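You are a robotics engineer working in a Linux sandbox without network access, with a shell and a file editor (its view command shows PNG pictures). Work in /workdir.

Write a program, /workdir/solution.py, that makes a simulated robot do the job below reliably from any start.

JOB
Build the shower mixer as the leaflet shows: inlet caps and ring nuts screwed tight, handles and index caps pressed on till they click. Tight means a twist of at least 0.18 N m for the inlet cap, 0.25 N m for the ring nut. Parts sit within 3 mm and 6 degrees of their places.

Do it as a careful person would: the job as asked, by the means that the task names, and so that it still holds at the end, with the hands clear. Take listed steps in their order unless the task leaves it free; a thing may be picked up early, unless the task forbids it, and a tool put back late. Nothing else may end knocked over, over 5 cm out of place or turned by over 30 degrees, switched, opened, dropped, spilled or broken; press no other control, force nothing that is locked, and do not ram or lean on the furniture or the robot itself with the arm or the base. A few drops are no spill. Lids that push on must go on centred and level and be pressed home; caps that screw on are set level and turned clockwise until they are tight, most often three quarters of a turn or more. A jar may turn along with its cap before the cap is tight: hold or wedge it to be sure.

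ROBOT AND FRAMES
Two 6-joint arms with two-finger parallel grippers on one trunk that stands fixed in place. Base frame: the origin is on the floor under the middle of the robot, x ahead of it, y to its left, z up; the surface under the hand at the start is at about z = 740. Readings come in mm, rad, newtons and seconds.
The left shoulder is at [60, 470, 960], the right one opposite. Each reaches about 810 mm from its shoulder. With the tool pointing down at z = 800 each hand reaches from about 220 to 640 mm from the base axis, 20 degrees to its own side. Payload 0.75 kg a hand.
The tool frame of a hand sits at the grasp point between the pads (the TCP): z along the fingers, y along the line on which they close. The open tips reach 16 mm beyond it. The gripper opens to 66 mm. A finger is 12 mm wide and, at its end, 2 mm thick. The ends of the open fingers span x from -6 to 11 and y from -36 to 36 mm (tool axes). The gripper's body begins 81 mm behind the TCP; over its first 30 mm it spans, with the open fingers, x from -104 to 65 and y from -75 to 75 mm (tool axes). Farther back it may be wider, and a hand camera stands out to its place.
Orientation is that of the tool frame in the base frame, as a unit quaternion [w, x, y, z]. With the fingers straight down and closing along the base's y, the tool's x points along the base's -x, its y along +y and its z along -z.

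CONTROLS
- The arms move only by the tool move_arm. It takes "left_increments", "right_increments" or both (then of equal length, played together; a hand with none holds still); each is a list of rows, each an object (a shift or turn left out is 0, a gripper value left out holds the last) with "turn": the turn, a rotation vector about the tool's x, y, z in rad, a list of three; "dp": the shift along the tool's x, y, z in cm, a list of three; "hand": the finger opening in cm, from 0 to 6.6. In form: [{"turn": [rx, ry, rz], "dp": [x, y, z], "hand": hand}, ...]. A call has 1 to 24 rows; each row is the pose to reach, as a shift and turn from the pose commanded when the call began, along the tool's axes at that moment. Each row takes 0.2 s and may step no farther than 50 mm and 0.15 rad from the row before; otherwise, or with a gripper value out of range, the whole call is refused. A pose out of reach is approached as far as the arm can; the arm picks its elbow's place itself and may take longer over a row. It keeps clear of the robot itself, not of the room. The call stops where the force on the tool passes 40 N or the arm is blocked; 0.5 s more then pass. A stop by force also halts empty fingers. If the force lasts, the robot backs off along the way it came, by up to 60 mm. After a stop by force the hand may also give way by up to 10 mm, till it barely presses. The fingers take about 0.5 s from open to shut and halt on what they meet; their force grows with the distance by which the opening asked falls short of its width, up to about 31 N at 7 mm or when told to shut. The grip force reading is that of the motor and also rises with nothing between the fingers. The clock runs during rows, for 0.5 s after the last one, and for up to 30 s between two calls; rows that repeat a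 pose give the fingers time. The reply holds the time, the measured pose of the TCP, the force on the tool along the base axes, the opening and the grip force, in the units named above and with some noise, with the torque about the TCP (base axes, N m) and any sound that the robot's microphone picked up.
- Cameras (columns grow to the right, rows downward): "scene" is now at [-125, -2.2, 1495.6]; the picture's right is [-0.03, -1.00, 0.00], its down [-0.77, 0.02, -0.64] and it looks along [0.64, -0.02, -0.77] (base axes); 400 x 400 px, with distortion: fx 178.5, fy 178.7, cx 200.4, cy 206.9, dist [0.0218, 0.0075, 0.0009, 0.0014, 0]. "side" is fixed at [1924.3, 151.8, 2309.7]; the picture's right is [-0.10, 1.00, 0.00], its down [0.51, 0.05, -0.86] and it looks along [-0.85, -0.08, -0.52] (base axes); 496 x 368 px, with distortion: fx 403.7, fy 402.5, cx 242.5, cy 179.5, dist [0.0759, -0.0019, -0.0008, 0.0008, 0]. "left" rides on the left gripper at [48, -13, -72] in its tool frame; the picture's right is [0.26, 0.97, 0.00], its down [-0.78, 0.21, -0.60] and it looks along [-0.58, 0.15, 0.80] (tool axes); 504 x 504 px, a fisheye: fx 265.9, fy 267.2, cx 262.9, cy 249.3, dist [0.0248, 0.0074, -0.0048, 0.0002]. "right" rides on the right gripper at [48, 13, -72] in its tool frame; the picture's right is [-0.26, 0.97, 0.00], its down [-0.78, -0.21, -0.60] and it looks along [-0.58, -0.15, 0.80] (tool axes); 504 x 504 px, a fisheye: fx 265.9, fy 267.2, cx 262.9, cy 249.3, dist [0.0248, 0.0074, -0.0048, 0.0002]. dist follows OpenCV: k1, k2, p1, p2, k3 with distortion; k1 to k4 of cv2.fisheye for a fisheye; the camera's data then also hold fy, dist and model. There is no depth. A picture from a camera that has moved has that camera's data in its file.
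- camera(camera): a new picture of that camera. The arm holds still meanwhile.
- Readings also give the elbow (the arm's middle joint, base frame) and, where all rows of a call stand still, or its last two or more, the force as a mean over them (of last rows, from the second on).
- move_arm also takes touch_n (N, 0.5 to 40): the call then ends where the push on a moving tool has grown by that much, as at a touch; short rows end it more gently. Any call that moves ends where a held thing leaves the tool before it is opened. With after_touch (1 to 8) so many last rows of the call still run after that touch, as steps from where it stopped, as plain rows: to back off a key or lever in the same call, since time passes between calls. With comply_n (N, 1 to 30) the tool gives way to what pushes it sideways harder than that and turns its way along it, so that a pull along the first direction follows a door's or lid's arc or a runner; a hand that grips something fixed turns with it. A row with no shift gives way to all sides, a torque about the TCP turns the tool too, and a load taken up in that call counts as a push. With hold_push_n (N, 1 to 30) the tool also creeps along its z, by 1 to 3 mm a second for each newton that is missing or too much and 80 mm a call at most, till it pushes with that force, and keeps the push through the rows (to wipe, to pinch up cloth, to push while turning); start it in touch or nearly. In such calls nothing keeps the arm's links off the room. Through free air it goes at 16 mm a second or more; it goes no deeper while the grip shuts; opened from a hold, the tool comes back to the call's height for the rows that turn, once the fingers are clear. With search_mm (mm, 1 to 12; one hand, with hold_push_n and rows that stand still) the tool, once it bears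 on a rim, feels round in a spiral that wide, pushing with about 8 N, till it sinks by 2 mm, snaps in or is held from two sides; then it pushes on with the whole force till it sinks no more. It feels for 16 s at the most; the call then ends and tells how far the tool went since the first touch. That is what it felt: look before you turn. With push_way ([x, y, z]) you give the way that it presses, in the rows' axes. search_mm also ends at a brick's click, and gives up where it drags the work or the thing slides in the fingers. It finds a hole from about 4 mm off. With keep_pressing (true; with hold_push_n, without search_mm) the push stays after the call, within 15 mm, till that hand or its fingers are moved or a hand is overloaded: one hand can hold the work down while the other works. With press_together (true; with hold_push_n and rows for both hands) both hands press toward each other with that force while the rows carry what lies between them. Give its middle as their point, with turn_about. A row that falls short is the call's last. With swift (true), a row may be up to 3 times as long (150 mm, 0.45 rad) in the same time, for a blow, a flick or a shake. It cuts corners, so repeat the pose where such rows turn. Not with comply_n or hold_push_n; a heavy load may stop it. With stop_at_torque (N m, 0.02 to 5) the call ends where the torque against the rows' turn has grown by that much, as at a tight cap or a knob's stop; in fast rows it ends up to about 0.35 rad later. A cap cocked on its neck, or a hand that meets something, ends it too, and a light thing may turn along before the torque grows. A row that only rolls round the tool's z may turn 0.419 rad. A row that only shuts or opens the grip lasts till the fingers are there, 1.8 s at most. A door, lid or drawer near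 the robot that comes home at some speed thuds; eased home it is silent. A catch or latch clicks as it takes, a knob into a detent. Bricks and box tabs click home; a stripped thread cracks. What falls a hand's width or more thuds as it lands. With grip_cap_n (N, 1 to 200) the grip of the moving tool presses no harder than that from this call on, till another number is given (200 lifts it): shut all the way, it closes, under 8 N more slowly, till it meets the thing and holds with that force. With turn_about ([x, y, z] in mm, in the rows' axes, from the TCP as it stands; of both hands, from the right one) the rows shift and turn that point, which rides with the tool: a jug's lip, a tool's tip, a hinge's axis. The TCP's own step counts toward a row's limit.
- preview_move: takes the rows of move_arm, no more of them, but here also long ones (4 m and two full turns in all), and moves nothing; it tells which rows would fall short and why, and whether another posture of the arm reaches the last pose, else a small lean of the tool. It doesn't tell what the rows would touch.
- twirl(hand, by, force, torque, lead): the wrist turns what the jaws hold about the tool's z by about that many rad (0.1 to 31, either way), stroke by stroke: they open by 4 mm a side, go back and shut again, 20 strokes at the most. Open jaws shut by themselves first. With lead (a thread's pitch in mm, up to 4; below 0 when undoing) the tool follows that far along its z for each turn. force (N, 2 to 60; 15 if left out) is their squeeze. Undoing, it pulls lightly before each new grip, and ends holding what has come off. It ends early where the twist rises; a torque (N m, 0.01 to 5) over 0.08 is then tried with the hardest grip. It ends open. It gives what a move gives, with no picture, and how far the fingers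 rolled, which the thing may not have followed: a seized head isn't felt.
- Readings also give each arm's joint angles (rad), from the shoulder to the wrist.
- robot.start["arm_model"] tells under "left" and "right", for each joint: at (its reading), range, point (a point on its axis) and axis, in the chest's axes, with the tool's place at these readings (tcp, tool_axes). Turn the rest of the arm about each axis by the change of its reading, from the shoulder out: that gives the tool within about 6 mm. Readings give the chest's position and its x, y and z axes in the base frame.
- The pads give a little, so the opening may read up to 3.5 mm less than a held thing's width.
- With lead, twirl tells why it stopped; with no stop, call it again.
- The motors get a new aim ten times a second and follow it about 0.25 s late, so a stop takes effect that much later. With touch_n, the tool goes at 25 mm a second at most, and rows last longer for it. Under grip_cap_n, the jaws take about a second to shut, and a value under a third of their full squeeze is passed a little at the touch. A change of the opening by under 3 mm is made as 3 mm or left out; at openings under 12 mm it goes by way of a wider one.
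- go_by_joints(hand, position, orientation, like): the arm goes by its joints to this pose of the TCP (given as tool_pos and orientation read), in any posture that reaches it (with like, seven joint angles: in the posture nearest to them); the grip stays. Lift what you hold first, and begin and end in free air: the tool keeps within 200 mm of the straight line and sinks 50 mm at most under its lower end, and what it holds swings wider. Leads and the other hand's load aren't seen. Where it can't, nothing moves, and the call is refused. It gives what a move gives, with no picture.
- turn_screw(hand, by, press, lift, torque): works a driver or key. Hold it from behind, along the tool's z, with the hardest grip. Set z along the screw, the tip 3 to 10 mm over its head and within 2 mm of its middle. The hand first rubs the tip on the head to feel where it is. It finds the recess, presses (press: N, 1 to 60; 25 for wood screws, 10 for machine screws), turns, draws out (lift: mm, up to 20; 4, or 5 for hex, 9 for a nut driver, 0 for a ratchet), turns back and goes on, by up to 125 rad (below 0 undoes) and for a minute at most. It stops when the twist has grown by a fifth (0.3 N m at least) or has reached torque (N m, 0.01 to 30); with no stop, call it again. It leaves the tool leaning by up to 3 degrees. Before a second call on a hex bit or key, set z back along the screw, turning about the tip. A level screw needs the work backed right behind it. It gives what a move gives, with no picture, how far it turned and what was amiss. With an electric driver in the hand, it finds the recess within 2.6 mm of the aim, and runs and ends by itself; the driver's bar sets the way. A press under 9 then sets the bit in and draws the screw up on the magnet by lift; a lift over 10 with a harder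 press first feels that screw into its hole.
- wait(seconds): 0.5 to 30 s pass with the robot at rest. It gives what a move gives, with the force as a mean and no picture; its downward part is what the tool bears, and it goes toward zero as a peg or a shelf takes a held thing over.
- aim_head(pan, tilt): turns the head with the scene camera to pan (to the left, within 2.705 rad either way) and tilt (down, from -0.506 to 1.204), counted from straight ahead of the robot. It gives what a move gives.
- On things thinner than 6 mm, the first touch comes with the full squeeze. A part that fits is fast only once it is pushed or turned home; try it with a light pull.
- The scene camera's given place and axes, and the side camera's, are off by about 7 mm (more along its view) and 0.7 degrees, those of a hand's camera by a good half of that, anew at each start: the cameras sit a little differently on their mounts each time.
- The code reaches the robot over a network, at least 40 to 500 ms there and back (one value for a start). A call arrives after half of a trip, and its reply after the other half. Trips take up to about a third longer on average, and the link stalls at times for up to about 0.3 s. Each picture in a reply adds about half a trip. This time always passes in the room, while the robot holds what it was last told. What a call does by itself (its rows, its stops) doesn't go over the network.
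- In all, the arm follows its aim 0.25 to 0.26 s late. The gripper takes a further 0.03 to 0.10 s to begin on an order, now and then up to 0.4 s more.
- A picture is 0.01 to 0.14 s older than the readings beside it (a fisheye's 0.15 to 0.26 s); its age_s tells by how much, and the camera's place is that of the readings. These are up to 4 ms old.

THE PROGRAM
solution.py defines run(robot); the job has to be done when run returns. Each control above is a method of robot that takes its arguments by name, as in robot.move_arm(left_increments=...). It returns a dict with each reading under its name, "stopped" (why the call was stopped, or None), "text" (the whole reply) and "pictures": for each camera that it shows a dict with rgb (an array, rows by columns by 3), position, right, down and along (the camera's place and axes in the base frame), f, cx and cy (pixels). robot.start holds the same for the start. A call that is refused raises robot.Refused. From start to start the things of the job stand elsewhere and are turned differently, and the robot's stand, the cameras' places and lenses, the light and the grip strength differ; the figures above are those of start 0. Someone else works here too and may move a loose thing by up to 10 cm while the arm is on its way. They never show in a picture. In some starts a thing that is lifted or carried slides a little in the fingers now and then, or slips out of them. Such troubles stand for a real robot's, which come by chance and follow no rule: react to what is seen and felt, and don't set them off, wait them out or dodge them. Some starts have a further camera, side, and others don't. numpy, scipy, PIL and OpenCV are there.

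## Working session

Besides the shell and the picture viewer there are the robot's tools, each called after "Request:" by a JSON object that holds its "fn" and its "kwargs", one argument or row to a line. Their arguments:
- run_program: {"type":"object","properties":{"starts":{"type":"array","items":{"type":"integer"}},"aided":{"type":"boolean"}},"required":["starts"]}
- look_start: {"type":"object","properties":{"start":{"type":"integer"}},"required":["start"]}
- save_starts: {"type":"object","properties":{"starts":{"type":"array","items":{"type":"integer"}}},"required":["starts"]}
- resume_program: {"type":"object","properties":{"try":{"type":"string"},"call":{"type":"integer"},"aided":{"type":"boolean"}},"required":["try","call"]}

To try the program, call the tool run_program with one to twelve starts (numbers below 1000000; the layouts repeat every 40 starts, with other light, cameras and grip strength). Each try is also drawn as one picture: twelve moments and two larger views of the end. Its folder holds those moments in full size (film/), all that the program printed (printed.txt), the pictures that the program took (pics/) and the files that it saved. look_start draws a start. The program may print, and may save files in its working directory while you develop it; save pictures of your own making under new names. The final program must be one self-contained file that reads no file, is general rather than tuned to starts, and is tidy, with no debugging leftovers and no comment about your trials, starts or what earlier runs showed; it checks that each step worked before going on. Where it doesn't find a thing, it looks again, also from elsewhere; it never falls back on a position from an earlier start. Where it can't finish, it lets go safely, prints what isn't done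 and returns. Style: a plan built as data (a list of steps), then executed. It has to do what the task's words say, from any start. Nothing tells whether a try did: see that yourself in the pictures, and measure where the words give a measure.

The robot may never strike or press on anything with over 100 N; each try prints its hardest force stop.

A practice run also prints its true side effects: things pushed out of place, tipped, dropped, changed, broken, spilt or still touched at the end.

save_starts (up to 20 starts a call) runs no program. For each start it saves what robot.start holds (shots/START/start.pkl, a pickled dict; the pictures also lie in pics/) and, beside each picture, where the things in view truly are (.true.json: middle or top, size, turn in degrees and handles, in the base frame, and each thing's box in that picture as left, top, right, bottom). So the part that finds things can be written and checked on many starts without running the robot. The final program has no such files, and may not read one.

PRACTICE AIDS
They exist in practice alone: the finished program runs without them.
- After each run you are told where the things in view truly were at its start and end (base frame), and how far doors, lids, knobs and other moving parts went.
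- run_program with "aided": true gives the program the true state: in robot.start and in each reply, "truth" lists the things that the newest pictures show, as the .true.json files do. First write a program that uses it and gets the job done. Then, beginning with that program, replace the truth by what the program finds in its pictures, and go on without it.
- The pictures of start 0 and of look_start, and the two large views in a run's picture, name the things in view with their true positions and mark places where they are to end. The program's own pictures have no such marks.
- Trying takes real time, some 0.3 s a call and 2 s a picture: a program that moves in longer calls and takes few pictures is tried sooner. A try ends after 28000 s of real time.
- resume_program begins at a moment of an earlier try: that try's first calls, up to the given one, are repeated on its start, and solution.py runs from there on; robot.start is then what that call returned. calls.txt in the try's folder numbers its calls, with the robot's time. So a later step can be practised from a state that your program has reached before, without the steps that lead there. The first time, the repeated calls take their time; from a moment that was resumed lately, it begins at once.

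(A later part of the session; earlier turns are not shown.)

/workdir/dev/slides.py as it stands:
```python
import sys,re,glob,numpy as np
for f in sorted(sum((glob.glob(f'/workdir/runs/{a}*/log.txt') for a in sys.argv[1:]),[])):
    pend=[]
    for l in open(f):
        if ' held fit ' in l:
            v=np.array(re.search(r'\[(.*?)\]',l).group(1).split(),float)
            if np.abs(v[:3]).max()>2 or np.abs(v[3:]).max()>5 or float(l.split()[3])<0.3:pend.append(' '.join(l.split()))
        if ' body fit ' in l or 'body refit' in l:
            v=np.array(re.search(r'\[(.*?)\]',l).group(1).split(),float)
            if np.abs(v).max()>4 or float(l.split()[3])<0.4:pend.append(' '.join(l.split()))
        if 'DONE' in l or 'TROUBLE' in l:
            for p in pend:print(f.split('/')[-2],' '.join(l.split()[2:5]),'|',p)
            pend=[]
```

Request:
{"fn": "run_program", "kwargs": {
  "starts": [2,7,13,14,15,17,18,19,20,23],
  "aided": true
}}

```text
start 2: the program ran to its end; ended at 1527 s after 975 calls; force stops 0; side effects: none; picture: runs/020_start2/film.png
truly, at the start (base frame, mm): mixer body middle [538.0, -12.0, 769.0], turned -123.0 degrees; red cartridge middle [529.0, 321.0, 774.0], turned 142.0 degrees; chrome sleeve middle [530.0, -221.0, 762.0], turned -92.0 degrees; mesh strainer middle [465.0, 310.0, 755.0], turned -90.0 degrees; blue cartridge middle [571.0, 224.0, 774.0], turned 37.0 degrees; chrome sleeve middle [525.0, -385.0, 762.0], turned -92.0 degrees; cover plate middle [610.0, -306.0, 749.0], turned -92.0 degrees; inlet cap middle [465.0, 255.0, 754.0], turned -90.0 degrees; ring nut middle [625.0, 325.0, 752.0], turned -90.0 degrees; red handle middle [452.0, -261.0, 759.0], turned -92.0 degrees; red index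 cap middle [425.0, -202.0, 749.0], turned -92.0 degrees; inlet cap middle [465.0, 193.0, 754.0], turned -90.0 degrees; ring nut middle [625.0, 235.0, 752.0], turned -90.0 degrees; blue handle middle [449.0, -341.0, 759.0], turned -92.0 degrees; blue index cap middle [420.0, -398.0, 749.0], turned -92.0 degrees; trim tray middle [523.0, -303.0, 746.0], turned -92.0 degrees
truly, at the end (base frame, mm): mixer body middle [309.0, 23.0, 769.0], turned -110.0 degrees; red cartridge middle [323.0, 63.0, 800.0], turned 101.0 degrees; chrome sleeve middle [324.0, 62.0, 794.0], turned -57.0 degrees; blue cartridge middle [294.0, -16.0, 800.0], turned -2.0 degrees; chrome sleeve middle [295.0, -16.0, 794.0], turned -39.0 degrees; cover plate middle [309.0, 24.0, 797.0], turned -110.0 degrees; inlet cap middle [353.0, 7.0, 783.0], turned -150.0 degrees; ring nut middle [294.0, -16.0, 795.0], turned -179.0 degrees; red handle middle [323.0, 63.0, 829.0], turned -56.0 degrees; red index cap middle [323.0, 63.0, 845.0], turned -87.0 degrees; inlet cap middle [265.0, 40.0, 783.0], turned -140.0 degrees; ring nut middle [323.0, 63.0, 795.0], turned -159.0 degrees; blue handle middle [294.0, -16.0, 829.0], turned -48.0 degrees; blue index cap middle [294.0, -16.0, 845.0], turned -40.0 degrees; trim tray middle [522.0, -303.0, 746.0], turned -92.0 degrees; cartridge tray middle [550.0, 280.0, 746.0], turned -90.0 degrees
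red index cap: the red index cap is no longer where it was
The mixer is built.

start 7: the program ran to its end; ended at 1678 s after 971 calls; force stops 0; side effects: none; picture: runs/020_start7/film.png
truly, at the start (base frame, mm): mixer body middle [568.0, 65.0, 769.0], turned 18.0 degrees; mesh strainer middle [459.0, 425.0, 755.0], turned -90.0 degrees; red cartridge middle [567.0, 384.0, 774.0], turned -19.0 degrees; chrome sleeve middle [551.0, -167.0, 762.0], turned -92.0 degrees; mesh strainer middle [459.0, 370.0, 755.0], turned -90.0 degrees; blue cartridge middle [548.0, 284.0, 774.0], turned 178.0 degrees; chrome sleeve middle [545.0, -331.0, 762.0], turned -92.0 degrees; cover plate middle [631.0, -251.0, 749.0], turned -92.0 degrees; inlet cap middle [459.0, 315.0, 754.0], turned -90.0 degrees; ring nut middle [619.0, 384.0, 752.0], turned -90.0 degrees; red handle middle [472.0, -206.0, 759.0], turned -92.0 degrees; red index cap middle [446.0, -148.0, 749.0], turned -92.0 degrees; inlet cap middle [458.0, 253.0, 754.0], turned -90.0 degrees; ring nut middle [619.0, 294.0, 752.0], turned -90.0 degrees; blue handle middle [470.0, -286.0, 759.0], turned -92.0 degrees; blue index cap middle [440.0, -343.0, 749.0], turned -92.0 degrees
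truly, at the end (base frame, mm): mixer body middle [302.0, 12.0, 769.0], turned 15.0 degrees; red cartridge middle [262.0, 0.0, 800.0], turned -75.0 degrees; chrome sleeve middle [342.0, 22.0, 794.0], turned -64.0 degrees; blue cartridge middle [343.0, 22.0, 800.0], turned 139.0 degrees; chrome sleeve middle [261.0, 0.0, 794.0], turned -41.0 degrees; cover plate middle [301.0, 10.0, 797.0], turned -165.0 degrees; inlet cap middle [290.0, 57.0, 783.0], turned -168.0 degrees; ring nut middle [261.0, 1.0, 795.0], turned 177.0 degrees; red handle middle [262.0, 0.0, 829.0], turned -57.0 degrees; red index cap middle [262.0, 0.0, 845.0], turned -65.0 degrees; inlet cap middle [314.0, -34.0, 783.0], turned 165.0 degrees; ring nut middle [342.0, 23.0, 795.0], turned -179.0 degrees; blue handle middle [343.0, 22.0, 829.0], turned -55.0 degrees; blue index cap middle [343.0, 22.0, 845.0], turned -50.0 degrees; cartridge tray middle [544.0, 340.0, 746.0], turned -90.0 degrees; trim tray middle [543.0, -249.0, 746.0], turned -92.0 degrees
The mixer is built.

start 13: the program ran to its end; ended at 1598 s after 974 calls; force stops 0; side effects: none; picture: runs/020_start13/film.png
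truly, at the start (base frame, mm): mixer body middle [553.0, 9.0, 769.0], turned 87.0 degrees; mesh strainer middle [458.0, 408.0, 755.0], turned -94.0 degrees; red cartridge middle [535.0, 362.0, 774.0], turned -94.0 degrees; chrome sleeve middle [545.0, -199.0, 762.0], turned -95.0 degrees; mesh strainer middle [454.0, 353.0, 755.0], turned -94.0 degrees; blue cartridge middle [542.0, 310.0, 774.0], turned -147.0 degrees; chrome sleeve middle [530.0, -362.0, 762.0], turned -95.0 degrees; cover plate middle [620.0, -288.0, 749.0], turned -95.0 degrees; inlet cap middle [450.0, 298.0, 754.0], turned -94.0 degrees; ring nut middle [615.0, 356.0, 752.0], turned -94.0 degrees; red handle middle [464.0, -234.0, 759.0], turned -95.0 degrees; red index cap middle [441.0, -174.0, 749.0], turned -95.0 degrees; inlet cap middle [446.0, 236.0, 754.0], turned -94.0 degrees; ring nut middle [608.0, 266.0, 752.0], turned -94.0 degrees; blue handle middle [457.0, -314.0, 759.0], turned -95.0 degrees; blue index cap middle [424.0, -369.0, 749.0], turned -95.0 degrees
truly, at the end (base frame, mm): mixer body middle [316.0, 11.0, 769.0], turned 145.0 degrees; red cartridge middle [350.0, -13.0, 800.0], turned -143.0 degrees; chrome sleeve middle [350.0, -12.0, 794.0], turned -68.0 degrees; blue cartridge middle [281.0, 35.0, 800.0], turned 168.0 degrees; chrome sleeve middle [281.0, 36.0, 794.0], turned -46.0 degrees; cover plate middle [316.0, 11.0, 797.0], turned -35.0 degrees; inlet cap middle [343.0, 50.0, 783.0], turned -153.0 degrees; ring nut middle [281.0, 36.0, 795.0], turned -179.0 degrees; red handle middle [350.0, -13.0, 829.0], turned -67.0 degrees; red index cap middle [350.0, -13.0, 845.0], turned -76.0 degrees; inlet cap middle [288.0, -27.0, 783.0], turned 152.0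 degrees; ring nut middle [350.0, -13.0, 795.0], turned -154.0 degrees; blue handle middle [281.0, 35.0, 829.0], turned -49.0 degrees; blue index cap middle [281.0, 36.0, 846.0], turned -45.0 degrees; cartridge tray middle [537.0, 317.0, 746.0], turned -94.0 degrees; trim tray middle [533.0, -280.0, 746.0], turned -95.0 degrees
inlet cap: the left arm was stopped: stopped in row 6 (left hand): the held thing left the tool; the commanded pose is now the measured one
The mixer is built.

start 14: the program ran to its end; ended at 1964 s after 1028 calls; force stops 0; side effects: none; picture: runs/020_start14/film.png
truly, at the start (base frame, mm): mixer body middle [502.0, 30.0, 769.0], turned 100.0 degrees; mesh strainer middle [458.0, 396.0, 755.0], turned -92.0 degrees; red cartridge middle [536.0, 353.0, 774.0], turned -92.0 degrees; chrome sleeve middle [546.0, -192.0, 762.0], turned -92.0 degrees; mesh strainer middle [456.0, 341.0, 755.0], turned -92.0 degrees; blue cartridge middle [565.0, 306.0, 774.0], turned 154.0 degrees; chrome sleeve middle [540.0, -356.0, 762.0], turned -92.0 degrees; cover plate middle [626.0, -277.0, 749.0], turned -92.0 degrees; inlet cap middle [454.0, 286.0, 754.0], turned -92.0 degrees; ring nut middle [616.0, 350.0, 752.0], turned -92.0 degrees; red handle middle [468.0, -231.0, 759.0], turned -92.0 degrees; red index cap middle [442.0, -172.0, 749.0], turned -92.0 degrees; inlet cap middle [451.0, 224.0, 754.0], turned -92.0 degrees; ring nut middle [613.0, 260.0, 752.0], turned -92.0 degrees; blue handle middle [465.0, -311.0, 759.0], turned -92.0 degrees; blue index cap middle [435.0, -368.0, 749.0], turned -92.0 degrees
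truly, at the end (base frame, mm): mixer body middle [305.0, 8.0, 769.0], turned 173.0 degrees; mesh strainer middle [299.0, -39.0, 779.0], turned -143.0 degrees; red cartridge middle [347.0, 3.0, 800.0], turned -139.0 degrees; chrome sleeve middle [347.0, 2.0, 794.0], turned -63.0 degrees; mesh strainer middle [311.0, 54.0, 779.0], turned -144.0 degrees; blue cartridge middle [264.0, 13.0, 800.0], turned 104.0 degrees; chrome sleeve middle [264.0, 13.0, 794.0], turned -40.0 degrees; cover plate middle [304.0, 7.0, 797.0], turned 173.0 degrees; inlet cap middle [299.0, -39.0, 783.0], turned -164.0 degrees; ring nut middle [264.0, 13.0, 795.0], turned 177.0 degrees; red handle middle [347.0, 3.0, 829.0], turned -64.0 degrees; red index cap middle [347.0, 3.0, 845.0], turned -71.0 degrees; inlet cap middle [311.0, 55.0, 783.0], turned -155.0 degrees; ring nut middle [347.0, 3.0, 795.0], turned -166.0 degrees; blue handle middle [264.0, 13.0, 829.0], turned -78.0 degrees; blue index cap middle [264.0, 13.0, 845.0], turned -40.0 degrees
blue handle: the blue handle is no longer where it was
The mixer is built.

start 15: the program ran to its end; ended at 1458 s after 987 calls; force stops 0; side effects: none; picture: runs/020_start15/film.png
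truly, at the start (base frame, mm): mixer body middle [550.0, 60.0, 769.0], turned -165.0 degrees; mesh strainer middle [465.0, 415.0, 755.0], turned -90.0 degrees; red cartridge middle [559.0, 366.0, 774.0], turned -70.0 degrees; chrome sleeve middle [522.0, -178.0, 762.0], turned -84.0 degrees; mesh strainer middle [465.0, 360.0, 755.0], turned -90.0 degrees; blue cartridge middle [545.0, 285.0, 774.0], turned -90.0 degrees; chrome sleeve middle [540.0, -341.0, 762.0], turned -84.0 degrees; cover plate middle [614.0, -250.0, 749.0], turned -84.0 degrees; inlet cap middle [465.0, 305.0, 754.0], turned -90.0 degrees; ring nut middle [625.0, 375.0, 752.0], turned -90.0 degrees; red handle middle [450.0, -229.0, 759.0], turned -84.0 degrees; red index cap middle [416.0, -174.0, 749.0], turned -84.0 degrees; inlet cap middle [465.0, 243.0, 754.0], turned -90.0 degrees; ring nut middle [625.0, 285.0, 752.0], turned -90.0 degrees; blue handle middle [459.0, -308.0, 759.0], turned -84.0 degrees; blue index cap middle [438.0, -369.0, 749.0], turned -84.0 degrees
truly, at the end (base frame, mm): mixer body middle [285.0, 6.0, 769.0], turned -167.0 degrees; red cartridge middle [326.0, 15.0, 800.0], turned -121.0 degrees; chrome sleeve middle [244.0, -3.0, 794.0], turned -44.0 degrees; blue cartridge middle [245.0, -3.0, 800.0], turned -141.0 degrees; chrome sleeve middle [326.0, 15.0, 794.0], turned -39.0 degrees; cover plate middle [285.0, 5.0, 797.0], turned -167.0 degrees; inlet cap middle [296.0, -40.0, 783.0], turned 155.0 degrees; ring nut middle [244.0, -3.0, 795.0], turned 175.0 degrees; red handle middle [326.0, 15.0, 829.0], turned -53.0 degrees; red index cap middle [326.0, 15.0, 845.0], turned -63.0 degrees; inlet cap middle [275.0, 52.0, 783.0], turned -143.0 degrees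; ring nut middle [326.0, 15.0, 795.0], turned -167.0 degrees; blue handle middle [245.0, -3.0, 829.0], turned -37.0 degrees; blue index cap middle [245.0, -4.0, 846.0], turned -30.0 degrees; trim tray middle [526.0, -260.0, 746.0], turned -84.0 degrees; cartridge tray middle [550.0, 330.0, 746.0], turned -90.0 degrees
inlet cap: the inlet cap is no longer where it was
The mixer is built.

start 17: the program ran to its end; ended at 1697 s after 969 calls; force stops 0; side effects: none; picture: runs/020_start17/film.png
truly, at the start (base frame, mm): mixer body middle [534.0, -2.0, 769.0], turned 145.0 degrees; red cartridge middle [502.0, 359.0, 774.0], turned 139.0 degrees; chrome sleeve middle [557.0, -194.0, 762.0], turned -92.0 degrees; blue cartridge middle [553.0, 342.0, 774.0], turned -18.0 degrees; chrome sleeve middle [552.0, -358.0, 762.0], turned -92.0 degrees; cover plate middle [637.0, -278.0, 749.0], turned -92.0 degrees; inlet cap middle [454.0, 318.0, 754.0], turned -94.0 degrees; ring nut middle [619.0, 376.0, 752.0], turned -94.0 degrees; red handle middle [479.0, -233.0, 759.0], turned -92.0 degrees; red index cap middle [452.0, -175.0, 749.0], turned -92.0 degrees; inlet cap middle [449.0, 256.0, 754.0], turned -94.0 degrees; ring nut middle [612.0, 286.0, 752.0], turned -94.0 degrees; blue handle middle [476.0, -313.0, 759.0], turned -92.0 degrees; blue index cap middle [446.0, -370.0, 749.0], turned -92.0 degrees; trim tray middle [549.0, -276.0, 746.0], turned -92.0 degrees; cartridge tray middle [540.0, 337.0, 746.0], turned -94.0 degrees
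truly, at the end (base frame, mm): mixer body middle [305.0, 29.0, 769.0], turned 151.0 degrees; red cartridge middle [342.0, 10.0, 800.0], turned 86.0 degrees; chrome sleeve middle [343.0, 10.0, 794.0], turned -62.0 degrees; blue cartridge middle [269.0, 49.0, 800.0], turned -69.0 degrees; chrome sleeve middle [269.0, 50.0, 794.0], turned -36.0 degrees; cover plate middle [306.0, 30.0, 797.0], turned -28.0 degrees; inlet cap middle [328.0, 71.0, 783.0], turned -171.0 degrees; ring nut middle [342.0, 9.0, 795.0], turned 138.0 degrees; red handle middle [342.0, 10.0, 829.0], turned -62.0 degrees; red index cap middle [342.0, 10.0, 845.0], turned -69.0 degrees; inlet cap middle [283.0, -12.0, 783.0], turned -157.0 degrees; ring nut middle [269.0, 49.0, 795.0], turned -177.0 degrees; blue handle middle [269.0, 49.0, 829.0], turned -42.0 degrees; blue index cap middle [269.0, 49.0, 845.0], turned -38.0 degrees; cartridge tray middle [540.0, 337.0, 746.0], turned -94.0 degrees; trim tray middle [549.0, -276.0, 746.0], turned -92.0 degrees
ring nut: the ring nut is no longer where it was
The mixer is built.

start 18: the program ran to its end; ended at 191 s after 109 calls; force stops 1, the hardest at 40 N; side effects: board is still touched; picture: runs/020_start18/film.png
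truly, at the start (base frame, mm): mixer body middle [555.0, -29.0, 769.0], turned 156.0 degrees; mesh strainer middle [456.0, 318.0, 755.0], turned -90.0 degrees; red cartridge middle [558.0, 215.0, 774.0], turned -86.0 degrees; chrome sleeve middle [529.0, -302.0, 762.0], turned -88.0 degrees; mesh strainer middle [456.0, 263.0, 755.0], turned -90.0 degrees; blue cartridge middle [501.0, 205.0, 774.0], turned 16.0 degrees; chrome sleeve middle [535.0, -466.0, 762.0], turned -88.0 degrees; cover plate middle [615.0, -381.0, 749.0], turned -88.0 degrees; inlet cap middle [456.0, 208.0, 754.0], turned -90.0 degrees; ring nut middle [616.0, 279.0, 752.0], turned -90.0 degrees; red handle middle [454.0, -346.0, 759.0], turned -88.0 degrees; red index cap middle [424.0, -289.0, 749.0], turned -88.0 degrees; inlet cap middle [457.0, 146.0, 754.0], turned -90.0 degrees; ring nut middle [616.0, 189.0, 752.0], turned -90.0 degrees; blue handle middle [456.0, -426.0, 759.0], turned -88.0 degrees; blue index cap middle [430.0, -485.0, 749.0], turned -88.0 degrees
truly, at the end (base frame, mm): mixer body middle [314.0, -2.0, 769.0], turned 160.0 degrees; mesh strainer middle [330.0, 42.0, 779.0], turned -128.0 degrees; red cartridge middle [558.0, 215.0, 774.0], turned -86.0 degrees; chrome sleeve middle [529.0, -302.0, 762.0], turned -88.0 degrees; blue cartridge middle [501.0, 205.0, 774.0], turned 16.0 degrees; chrome sleeve middle [535.0, -466.0, 762.0], turned -88.0 degrees; cover plate middle [615.0, -381.0, 749.0], turned -88.0 degrees; inlet cap middle [456.0, 208.0, 754.0], turned -90.0 degrees; ring nut middle [616.0, 279.0, 752.0], turned -90.0 degrees; red handle middle [454.0, -346.0, 759.0], turned -88.0 degrees; red index cap middle [424.0, -289.0, 749.0], turned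 -88.0 degrees; inlet cap middle [457.0, 146.0, 754.0], turned -90.0 degrees; ring nut middle [616.0, 189.0, 752.0], turned -90.0 degrees; blue handle middle [456.0, -426.0, 759.0], turned -88.0 degrees; blue index cap middle [430.0, -485.0, 749.0], turned -88.0 degrees; linen cloth middle [817.0, 751.0, 880.0], its own corners [[1002.0, 601.0, 880.0], [1005.0, 885.0, 880.0], [641.0, 893.0, 880.0], [639.0, 610.0, 880.0]], 100% lying open
mesh strainer: the left arm was stopped: stopped in row 15 (left hand): the force on the tool passed its limit at 40 N (the readings are from after the stop); the commanded pose is now the measured one
camera(camera=self.side)["pictures"][self.side], self.white)
                ~~~~~~~~~~~~~~~~~^^^^^^^^^^^^^^^^^^
  File "solution.py", line 1794, in g
    s.n += 1; r = f(**kw); s.note(r)
                           ~~~~~~^^^
  File "solution.py", line 1790, in note
    if t['foot_top_z'][0] < 750 or name not in KINDS: old.append(np.array(t['centre']))
       ~^^^^^^^^^^^^^^
KeyError: 'foot_top_z'

start 19: the program ran to its end; ended at 1483 s after 913 calls; force stops 0; side effects: none; picture: runs/020_start19/film.png
truly, at the start (base frame, mm): mixer body middle [497.0, 76.0, 769.0], turned -21.0 degrees; mesh strainer middle [465.0, 415.0, 755.0], turned -90.0 degrees; red cartridge middle [545.0, 375.0, 774.0], turned -90.0 degrees; chrome sleeve middle [545.0, -173.0, 762.0], turned -89.0 degrees; mesh strainer middle [465.0, 360.0, 755.0], turned -90.0 degrees; blue cartridge middle [536.0, 300.0, 774.0], turned 61.0 degrees; chrome sleeve middle [547.0, -337.0, 762.0], turned -89.0 degrees; cover plate middle [629.0, -254.0, 749.0], turned -89.0 degrees; inlet cap middle [465.0, 305.0, 754.0], turned -90.0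 degrees; ring nut middle [625.0, 375.0, 752.0], turned -90.0 degrees; red handle middle [469.0, -216.0, 759.0], turned -89.0 degrees; red index cap middle [440.0, -158.0, 749.0], turned -89.0 degrees; inlet cap middle [465.0, 243.0, 754.0], turned -90.0 degrees; ring nut middle [625.0, 285.0, 752.0], turned -90.0 degrees; blue handle middle [470.0, -296.0, 759.0], turned -89.0 degrees; blue index cap middle [442.0, -354.0, 749.0], turned -89.0 degrees
truly, at the end (base frame, mm): mixer body middle [299.0, 30.0, 769.0], turned 2.0 degrees; red cartridge middle [257.0, 28.0, 800.0], turned -147.0 degrees; chrome sleeve middle [341.0, 31.0, 794.0], turned -60.0 degrees; blue cartridge middle [342.0, 31.0, 800.0], turned 24.0 degrees; chrome sleeve middle [257.0, 28.0, 794.0], turned -35.0 degrees; cover plate middle [299.0, 29.0, 797.0], turned -178.0 degrees; inlet cap middle [301.0, -17.0, 783.0], turned -155.0 degrees; ring nut middle [341.0, 31.0, 795.0], turned -174.0 degrees; red handle middle [257.0, 28.0, 829.0], turned -52.0 degrees; red index cap middle [257.0, 28.0, 845.0], turned -61.0 degrees; inlet cap middle [297.0, 77.0, 783.0], turned -151.0 degrees; ring nut middle [257.0, 28.0, 795.0], turned -173.0 degrees; blue handle middle [342.0, 31.0, 829.0], turned -53.0 degrees; blue index cap middle [342.0, 31.0, 845.0], turned -45.0 degrees; cartridge tray middle [550.0, 330.0, 746.0], turned -90.0 degrees; trim tray middle [541.0, -255.0, 746.0], turned -89.0 degrees
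The mixer is built.

start 20: the program ran to its end; ended at 1598 s after 949 calls; force stops 0; side effects: none; picture: runs/020_start20/film.png
truly, at the start (base frame, mm): mixer body middle [534.0, 40.0, 769.0], turned 96.0 degrees; red cartridge middle [528.0, 357.0, 774.0], turned -22.0 degrees; chrome sleeve middle [549.0, -205.0, 762.0], turned -98.0 degrees; blue cartridge middle [575.0, 284.0, 774.0], turned -131.0 degrees; chrome sleeve middle [526.0, -367.0, 762.0], turned -98.0 degrees; cover plate middle [620.0, -298.0, 749.0], turned -98.0 degrees; inlet cap middle [465.0, 305.0, 754.0], turned -90.0 degrees; ring nut middle [625.0, 375.0, 752.0], turned -90.0 degrees; red handle middle [467.0, -236.0, 759.0], turned -98.0 degrees; red index cap middle [448.0, -174.0, 749.0], turned -98.0 degrees; inlet cap middle [465.0, 243.0, 754.0], turned -90.0 degrees; ring nut middle [625.0, 285.0, 752.0], turned -90.0 degrees; blue handle middle [455.0, -315.0, 759.0], turned -98.0 degrees; blue index cap middle [419.0, -368.0, 749.0], turned -98.0 degrees; trim tray middle [532.0, -286.0, 746.0], turned -98.0 degrees; cartridge tray middle [550.0, 330.0, 746.0], turned -90.0 degrees
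truly, at the end (base frame, mm): mixer body middle [313.0, 10.0, 769.0], turned 169.0 degrees; red cartridge middle [354.0, 3.0, 800.0], turned -69.0 degrees; chrome sleeve middle [272.0, 17.0, 794.0], turned -61.0 degrees; blue cartridge middle [272.0, 17.0, 800.0], turned -176.0 degrees; chrome sleeve middle [354.0, 2.0, 794.0], turned -52.0 degrees; cover plate middle [314.0, 10.0, 797.0], turned 169.0 degrees; inlet cap middle [304.0, -36.0, 783.0], turned 177.0 degrees; ring nut middle [354.0, 2.0, 795.0], turned -172.0 degrees; red handle middle [354.0, 3.0, 829.0], turned -70.0 degrees; red index cap middle [354.0, 3.0, 845.0], turned -78.0 degrees; inlet cap middle [322.0, 56.0, 783.0], turned -134.0 degrees; ring nut middle [272.0, 18.0, 795.0], turned -155.0 degrees; blue handle middle [272.0, 17.0, 829.0], turned -42.0 degrees; blue index cap middle [272.0, 17.0, 845.0], turned -48.0 degrees; cartridge tray middle [550.0, 330.0, 746.0], turned -90.0 degrees; trim tray middle [532.0, -286.0, 746.0], turned -98.0 degrees
The mixer is built.

start 23: the program ran to its end; ended at 1506 s after 1010 calls; force stops 0; side effects: none; picture: runs/020_start23/film.png
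truly, at the start (base frame, mm): mixer body middle [545.0, 27.0, 769.0], turned 35.0 degrees; mesh strainer middle [465.0, 415.0, 755.0], turned -90.0 degrees; red cartridge middle [499.0, 366.0, 774.0], turned 78.0 degrees; chrome sleeve middle [554.0, -186.0, 762.0], turned -93.0 degrees; mesh strainer middle [465.0, 360.0, 755.0], turned -90.0 degrees; blue cartridge middle [530.0, 311.0, 774.0], turned 68.0 degrees; chrome sleeve middle [545.0, -350.0, 762.0], turned -93.0 degrees; cover plate middle [632.0, -272.0, 749.0], turned -93.0 degrees; inlet cap middle [465.0, 305.0, 754.0], turned -90.0 degrees; ring nut middle [625.0, 375.0, 752.0], turned -90.0 degrees; red handle middle [474.0, -224.0, 759.0], turned -93.0 degrees; red index cap middle [450.0, -165.0, 749.0], turned -93.0 degrees; inlet cap middle [465.0, 243.0, 754.0], turned -90.0 degrees; ring nut middle [625.0, 285.0, 752.0], turned -90.0 degrees; blue handle middle [470.0, -304.0, 759.0], turned -93.0 degrees; blue index cap middle [439.0, -360.0, 749.0], turned -93.0 degrees
truly, at the end (base frame, mm): mixer body middle [297.0, 12.0, 769.0], turned 27.0 degrees; red cartridge middle [259.0, -6.0, 800.0], turned 25.0 degrees; chrome sleeve middle [334.0, 32.0, 794.0], turned -65.0 degrees; blue cartridge middle [334.0, 31.0, 800.0], turned 27.0 degrees; chrome sleeve middle [260.0, -6.0, 794.0], turned -39.0 degrees; cover plate middle [297.0, 14.0, 797.0], turned -153.0 degrees; inlet cap middle [275.0, 54.0, 783.0], turned -162.0 degrees; ring nut middle [334.0, 32.0, 795.0], turned -174.0 degrees; red handle middle [259.0, -6.0, 829.0], turned -56.0 degrees; red index cap middle [259.0, -6.0, 845.0], turned -65.0 degrees; inlet cap middle [318.0, -29.0, 783.0], turned -157.0 degrees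; ring nut middle [259.0, -7.0, 795.0], turned -174.0 degrees; blue handle middle [334.0, 31.0, 829.0], turned -54.0 degrees; blue index cap middle [334.0, 31.0, 845.0], turned -47.0 degrees; cartridge tray middle [550.0, 330.0, 746.0], turned -90.0 degrees; trim tray middle [544.0, -268.0, 746.0], turned -93.0 degrees
The mixer is built.
```

```bash
cd /workdir/dev; python3 st.py 020; python3 slides.py 020; grep -h -E "MOVED|TROUBLE" ../runs/020*/log.txt | grep -v -E "mixer body|cover plate" | cut -c1-150; grep -B6 -A3 "force on the tool" ../runs/020_start18/log.txt | cut -c1-220 | head -20
```

```text
mixer body 108.5
mesh straine t 52 mates [19] part [0.62 0.68 0.73] held [0.59 0.68 0.87] body [0.46 0.51 0.6 ] settle 2.0 hz [0.86 1.75 2.84] hs [0.81 0.87 0.96]
inlet cap t 213 mates [18] part [0.01 0.61 0.7 ] held [0.11 0.27 0.68] body [0.5  0.52 0.6 ] settle 2.5 hz [-1.38  0.67  1.92] hs [0.44 0.57 0.71]
cartridge t 54 mates [18] part [0.55 0.61 0.67] held [0.35 0.46 0.6 ] body [0.52 0.55 0.58] settle 2.3 hz [0.21 0.68 2.14] hs [0.25 0.45 0.74]
ring nut t 210 mates [18] part [0.01 0.66 0.69] held [0.31 0.45 0.65] body [0.49 0.54 0.58] settle 2.2 hz [-0.15  0.74  1.87] hs [0.12 0.48 0.68]
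chrome sleev t 59 mates [18] part [0.56 0.59 0.67] held [0.47 0.51 0.56] body [0.46 0.51 0.58] settle 2.2 hz [-0.91  0.15  0.8 ] hs [0.52 0.54 0.64]
cover plate t 85 mates [9] part [0.57 0.66 0.81] held [0.55 0.59 0.67] body [0.46 0.49 0.56] settle 2.1 hz [-1.29  0.76  0.93] hs [0.76 0.76 0.84]
handle t 63 mates [18] part [0.02 0.77 0.8 ] held [0.65 0.74 0.8 ] body [0.41 0.45 0.54] settle 1.8 hz [0.12 0.69 2.19] hs [0.79 0.91 0.97]
index cap t 56 mates [18] part [0.01 0.7  0.8 ] held [0.47 0.56 0.69] body [0.42 0.44 0.53] settle 1.5 hz [-1.94 -0.08  1.32] hs [0.55 0.59 0.71]
020_start14 4 inlet cap | 139 held fit 0.2 52 [ 1.1 -0.3 0.6 0.4 0.4 -0. ] 26.7
020_start14 4 inlet cap | 141 held fit 0.18 53 [ 1.1 -0.7 0.6 -0.1 0.3 0. ] 26.7
020_start15 4 inlet cap | 134 held fit 0.22 53 [ 0.3 0.5 -0.3 0. -0.3 -0. ] 26.9
020_start15 4 inlet cap | 136 held fit 0.21 51 [ 1.1 -0.2 0.8 0.4 0.7 -0. ] 26.9
020_start19 5 inlet cap | 249 held fit 0.22 61 [ 0.1 0. 0. 0. -0.2 0. ] 26.7
020_start20 4 inlet cap | 148 held fit 0.27 62 [ 0.3 -0. -0.1 -0.1 -0.1 0. ] 26.8
020_start23 5 inlet cap | 262 held fit 0.27 54 [-0.1 -0. -0.1 0.1 -0.4 -0. ] 27.1
020_start23 5 inlet cap | 264 held fit 0.27 65 [1.2 0.3 0.3 0. 0.7 0. ] 27.1
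020_start7 5 inlet cap | 262 held fit 0.26 51 [ 0. -0.1 -0.1 0.1 -0. -0. ] 27.0
020_start7 5 inlet cap | 264 held fit 0.11 51 [-0.1 -0.1 -0.1 0.1 -0. -0. ] 27.0
259 MOVED inlet cap [445.0, 230.0, 754.0] [744.0, 765.0] tilt 0 from [450. 298. 754.]
259 TROUBLE the left arm was stopped: stopped in row 6 (left hand): the held thing left the tool; the commanded pose is now the measured one TRUE off 
908 MOVED blue handle [512.0, -369.0, 759.0] [744.0, 775.0] tilt 0 from [ 465. -311.  759.]
909 TROUBLE the blue handle is no longer where it was TRUE off [-293.4  349. ] z [ 4. 35.] tilt 0 yaw -88.0 body [305.   8.] 173
256 MOVED inlet cap [465.0, 237.0, 754.0] [744.0, 765.0] tilt 0 from [465. 305. 754.]
257 TROUBLE the inlet cap is no longer where it was TRUE off [ -0.2 -93.3] z [33. 54.] tilt 0 yaw -142.0 body [286.   5.] -166
435 MOVED ring nut [562.0, 370.0, 752.0] [744.0, 760.0] tilt 0 from [619. 376. 752.]
436 TROUBLE the ring nut is no longer where it was TRUE off [ -24.8 -421.7] z [ 4. 20.] tilt 0 yaw -90.0 body [305.  29.] 152
105 TROUBLE the left arm was stopped: stopped in row 15 (left hand): the force on the tool passed its limit at 40 N (the readings are from after the s
892 MOVED red index cap [475.0, -271.0, 749.0] [744.0, 755.0] tilt 0 from [ 425. -202.  749.]
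893 TROUBLE the red index cap is no longer where it was TRUE off [261.5 256.5] z [ 4. 15.] tilt 0 yaw -79.0 body [309.  23.] -110
98 MOVED mesh strainer [465.0, 352.0, 755.0] [744.0, 766.0] tilt 0 from [465. 415. 755.]
94       sees ring nut 0.87 [616. 193.] ring nut 0.86 [615. 286.] mesh strainer 0.61 [741.  58.]
96       sees
98       sees ring nut 0.91 [615. 282.] ring nut 0.85 [616. 191.] mesh strainer 0.65 [513. 544.]
100       sees mesh strainer 0.64 [462. 576.]
102       sees mesh strainer 0.86 [681. 546.]
104       sees red cartridge 0.79 [557. 221.] blue cartridge 0.76 [500. 211.] ring nut 0.93 [617. 196.] ring nut 0.93 [616. 288.] inlet cap 0.68 [456. 151.]
105    CALL move_arm {} | stopped in row 15 (left hand): the force on the tool passed its limit at 40 N (the readings are from after the stop); the commanded pose is now the measured one
105 TROUBLE the left arm was stopped: stopped in row 15 (left hand): the force on the tool passed its limit at 40 N (the readings are from after the stop); the commanded pose is now the measured one TRUE off [  0.  -93.8
109 Traceback (most recent call last):
  File "solution.py", line 1850, in run
    try: _run(REC[0])
```

View /workdir/runs/020_start18/film.png

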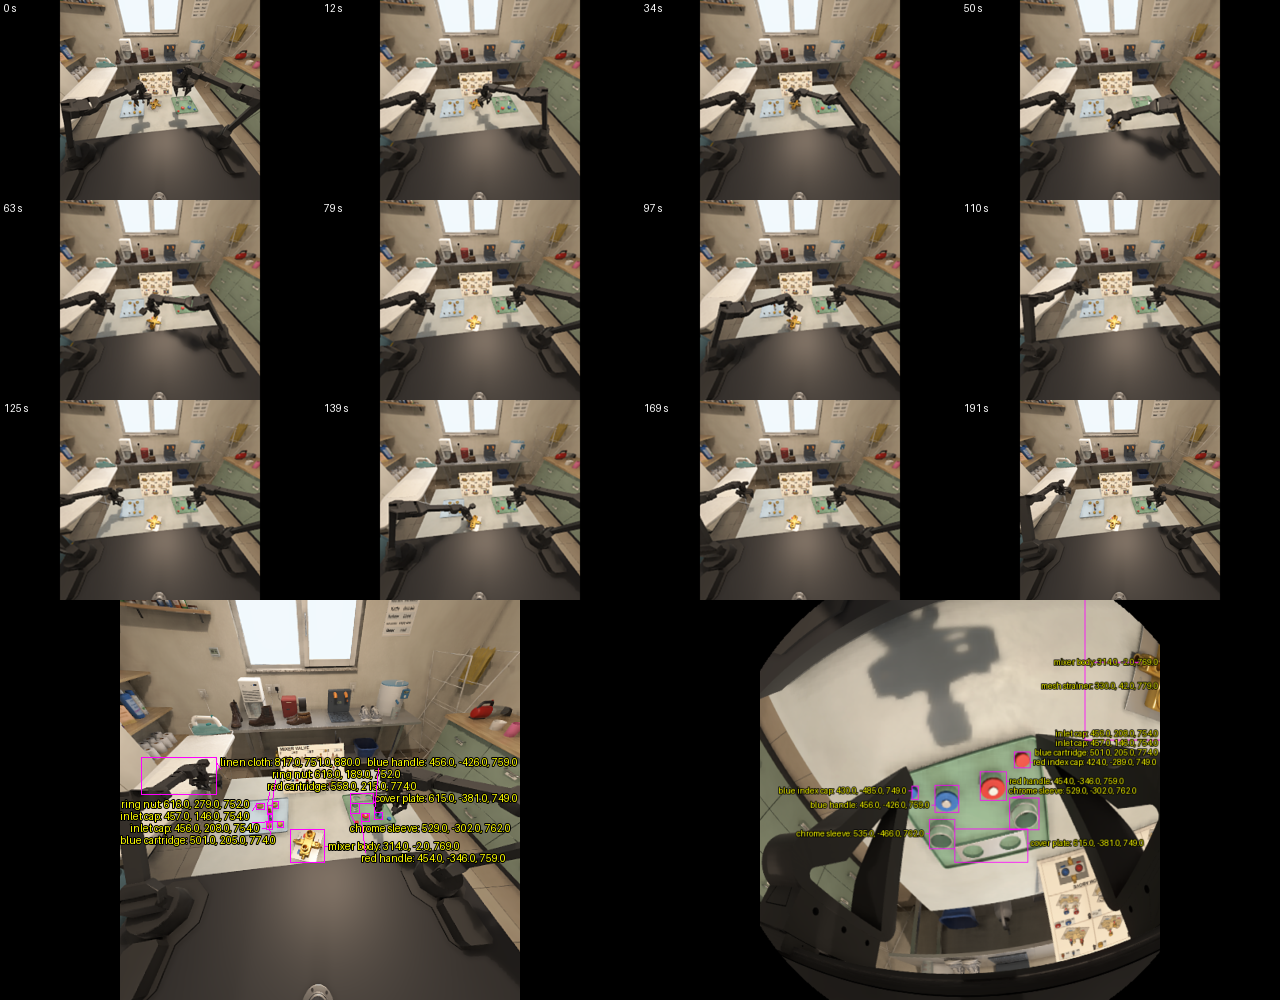

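```bash
cd /workdir; ls; wc -l src/*.py; cat dev/build.sh; cat dev/harness.py
```

```text
dev
pics
runs
shots
solution.py
src
start0
  121 src/a_math.py
  137 src/b_shape.py
  162 src/c_view.py
  153 src/d_models.py
  392 src/e_arm.py
  214 src/f_search.py
  591 src/g_job.py
 1770 total
#!/bin/bash
cd /workdir; cat src/[a-z]_*.py dev/harness.py "$@" > solution.py; python3 -m py_compile solution.py; rm -rf __pycache__


import pickle, time, os
np.set_printoptions(suppress=True, linewidth=250, precision=1)
LOGF = open('log.txt', 'w'); SHOTS = []; TAG = ['']; PLAYS = []; REC = []; RESUME = {}; KNOWN = {}
def log(*a):
    print(REC[0].n if REC else 0, *[round(float(x), 2) if isinstance(x, (float, np.floating)) else x for x in a], file=LOGF, flush=True)
class Rec:
    def __init__(s, robot): s.r = robot; s.start = robot.start; s.Refused = robot.Refused; s.n = 0; s.truth = {}; s.note(robot.start)
    def note(s, r):
        s.last = r; s.clock = r['clock'] if 'clock' in r else s.clock
        seen = {}
        for t in r.get('truth') or []: seen.setdefault(t['name'], []).append(t)
        s.truth.update(seen)
        for name, ts in seen.items():
            for t in ts:
                old = KNOWN.setdefault(name, [])
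                if not any(norm(np.array(t['centre']) - c) < 5 for c in old):
                    if len(old) >= (2 if name in ('mesh strainer', 'inlet cap', 'ring nut', 'chrome sleeve') else 1) and (t['foot_top_z'][0] < 750 or name not in KINDS): log('MOVED', name, t['centre'], t['foot_top_z'], 'tilt', t['tilt'], 'from', old[0])
                    if t['foot_top_z'][0] < 750 or name not in KINDS: old.append(np.array(t['centre']))
    def __getattr__(s, name):
        f = getattr(s.r, name)
        def g(**kw):
            s.n += 1; r = f(**kw); s.note(r)
            if name != 'camera':
                extra = [l for l in r['text'].split('\n') if not l.startswith(('clock', 'left', 'right', 'chest', 'head', 'stops so far'))]
                if extra or r['stopped']: log('   CALL', name, {k: v for k, v in kw.items() if k in ('stop_at_torque',)}, '|', ' / '.join(extra)[:200])
            return r
        return g
_look = Arm.look
def _rec_look(self):
    v = _look(self)
    pic = {k: x for k, x in self.robot.last['pictures'][self.side].items() if k != 'rgb'}
    SHOTS.append(dict(pic=pic, truth=self.robot.last.get('truth'), pose=v.pose, gap=v.gap, white=v.white, mount=self.mount, side=self.side, tag=TAG[0], call=self.robot.n, q=v.q, fits=[], built=list(BUILT), body=JOB[0].body.get(self.side)))
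    return v
Arm.look = _rec_look
BUILT = []; JOB = []
def show(name, shape, fit): SHOTS[-1]['fits'].append((name, fit.pose))
_send = Arm.send
def _rec_send(self, rows, aim, **o):
    r = _send(self, rows, aim, **o)
    PLAYS.append(dict(side=self.side, aim=aim.copy(), q=self.q.copy(), F=self.force.copy(), M=self.moment.copy(), J=self.chain.forward(self.q)[1], tool=self.tool, tag=TAG[0], call=self.robot.n, stopped=self.stopped, gap=self.gap, o=o, clock=self.robot.clock, trail=self.trail.copy()))
    return r
Arm.send = _rec_send
def true_pose(t): return flat_pose(t['centre'][0], t['centre'][1], t['foot_top_z'][0], math.radians(t['yaw']))
def truth_of(name): return [(t['centre'], t['yaw']) for t in REC[0].truth.get(name, [])]
def relation(step):
    T = REC[0].truth
    if not step.at or 'mixer body' not in T or step.part not in T: return ''
    B = true_pose(T['mixer body'][0]); p = apply(B, (*step.at, 0))
    t = min(T[step.part], key=lambda t: norm(t['centre'][:2] - p[:2]))
    return f"TRUE off {apply(inv(B), t['centre'])[:2] - step.at} z {np.array(t['foot_top_z']) - 740} tilt {t['tilt']} yaw {t['yaw']} body {B[:2, 3]} {math.degrees(yaw_of(B)):.0f}"
def peek(arm, step):
    if REC[0].truth: arm.look(); log('      peek', relation(step))
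def dev_begin(job, left):
    robot = REC[0]; JOB.append(job)
    if RESUME:
        D = RESUME
        robot.n = D['n']; robot.truth = D['truth']
        for side, a in D['arms'].items():
            arm = job.arms[side]; arm.__dict__.update({k: v for k, v in a.items() if k != 'chain'}); arm.chain.__dict__.update(a['chain'])
        job.body = D['body']; job.surveyed = D['surveyed']; job.parts = {k: [Sighting(*s) for s in v] for k, v in D['parts'].items()}
        left = PLAN[D['done']:]; job.built = PLAN[1:D['done']]; BUILT[:] = [(s.part, s.at) for s in job.built]
    TAG[0] = left[0].part
    return job, left
def dev_step(job, step, left):
    robot = REC[0]; robot.wait(seconds=0.5); done = len(PLAN) - len(left); BUILT[:] = [(s.part, s.at) for s in job.built]
    D = dict(start={k: v for k, v in robot.start.items() if k != 'truth'}, n=robot.n, truth=robot.truth, clock=robot.clock, done=done, body=job.body, surveyed=job.surveyed, parts={k: [tuple(s) for s in v] for k, v in job.parts.items()},
             arms={k: {**{a: b for a, b in v.__dict__.items() if a != 'robot'}, 'chain': v.chain.__dict__} for k, v in job.arms.items()})
    pickle.dump(D, open(f'ck_{done}.pkl', 'wb'))
    log('DONE', done, step.part, 't=%.0f' % robot.clock, relation(step))
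    TAG[0] = left[0].part if left else 'end'
    if done >= STOP_AFTER: left.clear()
RESUME_FILES = []; STOP_AFTER = 99
_run = run
def run(robot):
    REC.append(Rec(robot))
    if robot.start['clock'] > 0.5:
        RESUME.update(min((pickle.load(open(f, 'rb')) for f in RESUME_FILES), key=lambda D: abs(D['clock'] - robot.start['clock']))); REC[0].start = RESUME['start']
    try: _run(REC[0])
    except Exception:
        import traceback; log(traceback.format_exc()); print(traceback.format_exc()[-400:])
    pickle.dump(PLAYS, open('plays.pkl', 'wb')); pickle.dump(SHOTS, open('shots.pkl', 'wb'))
```

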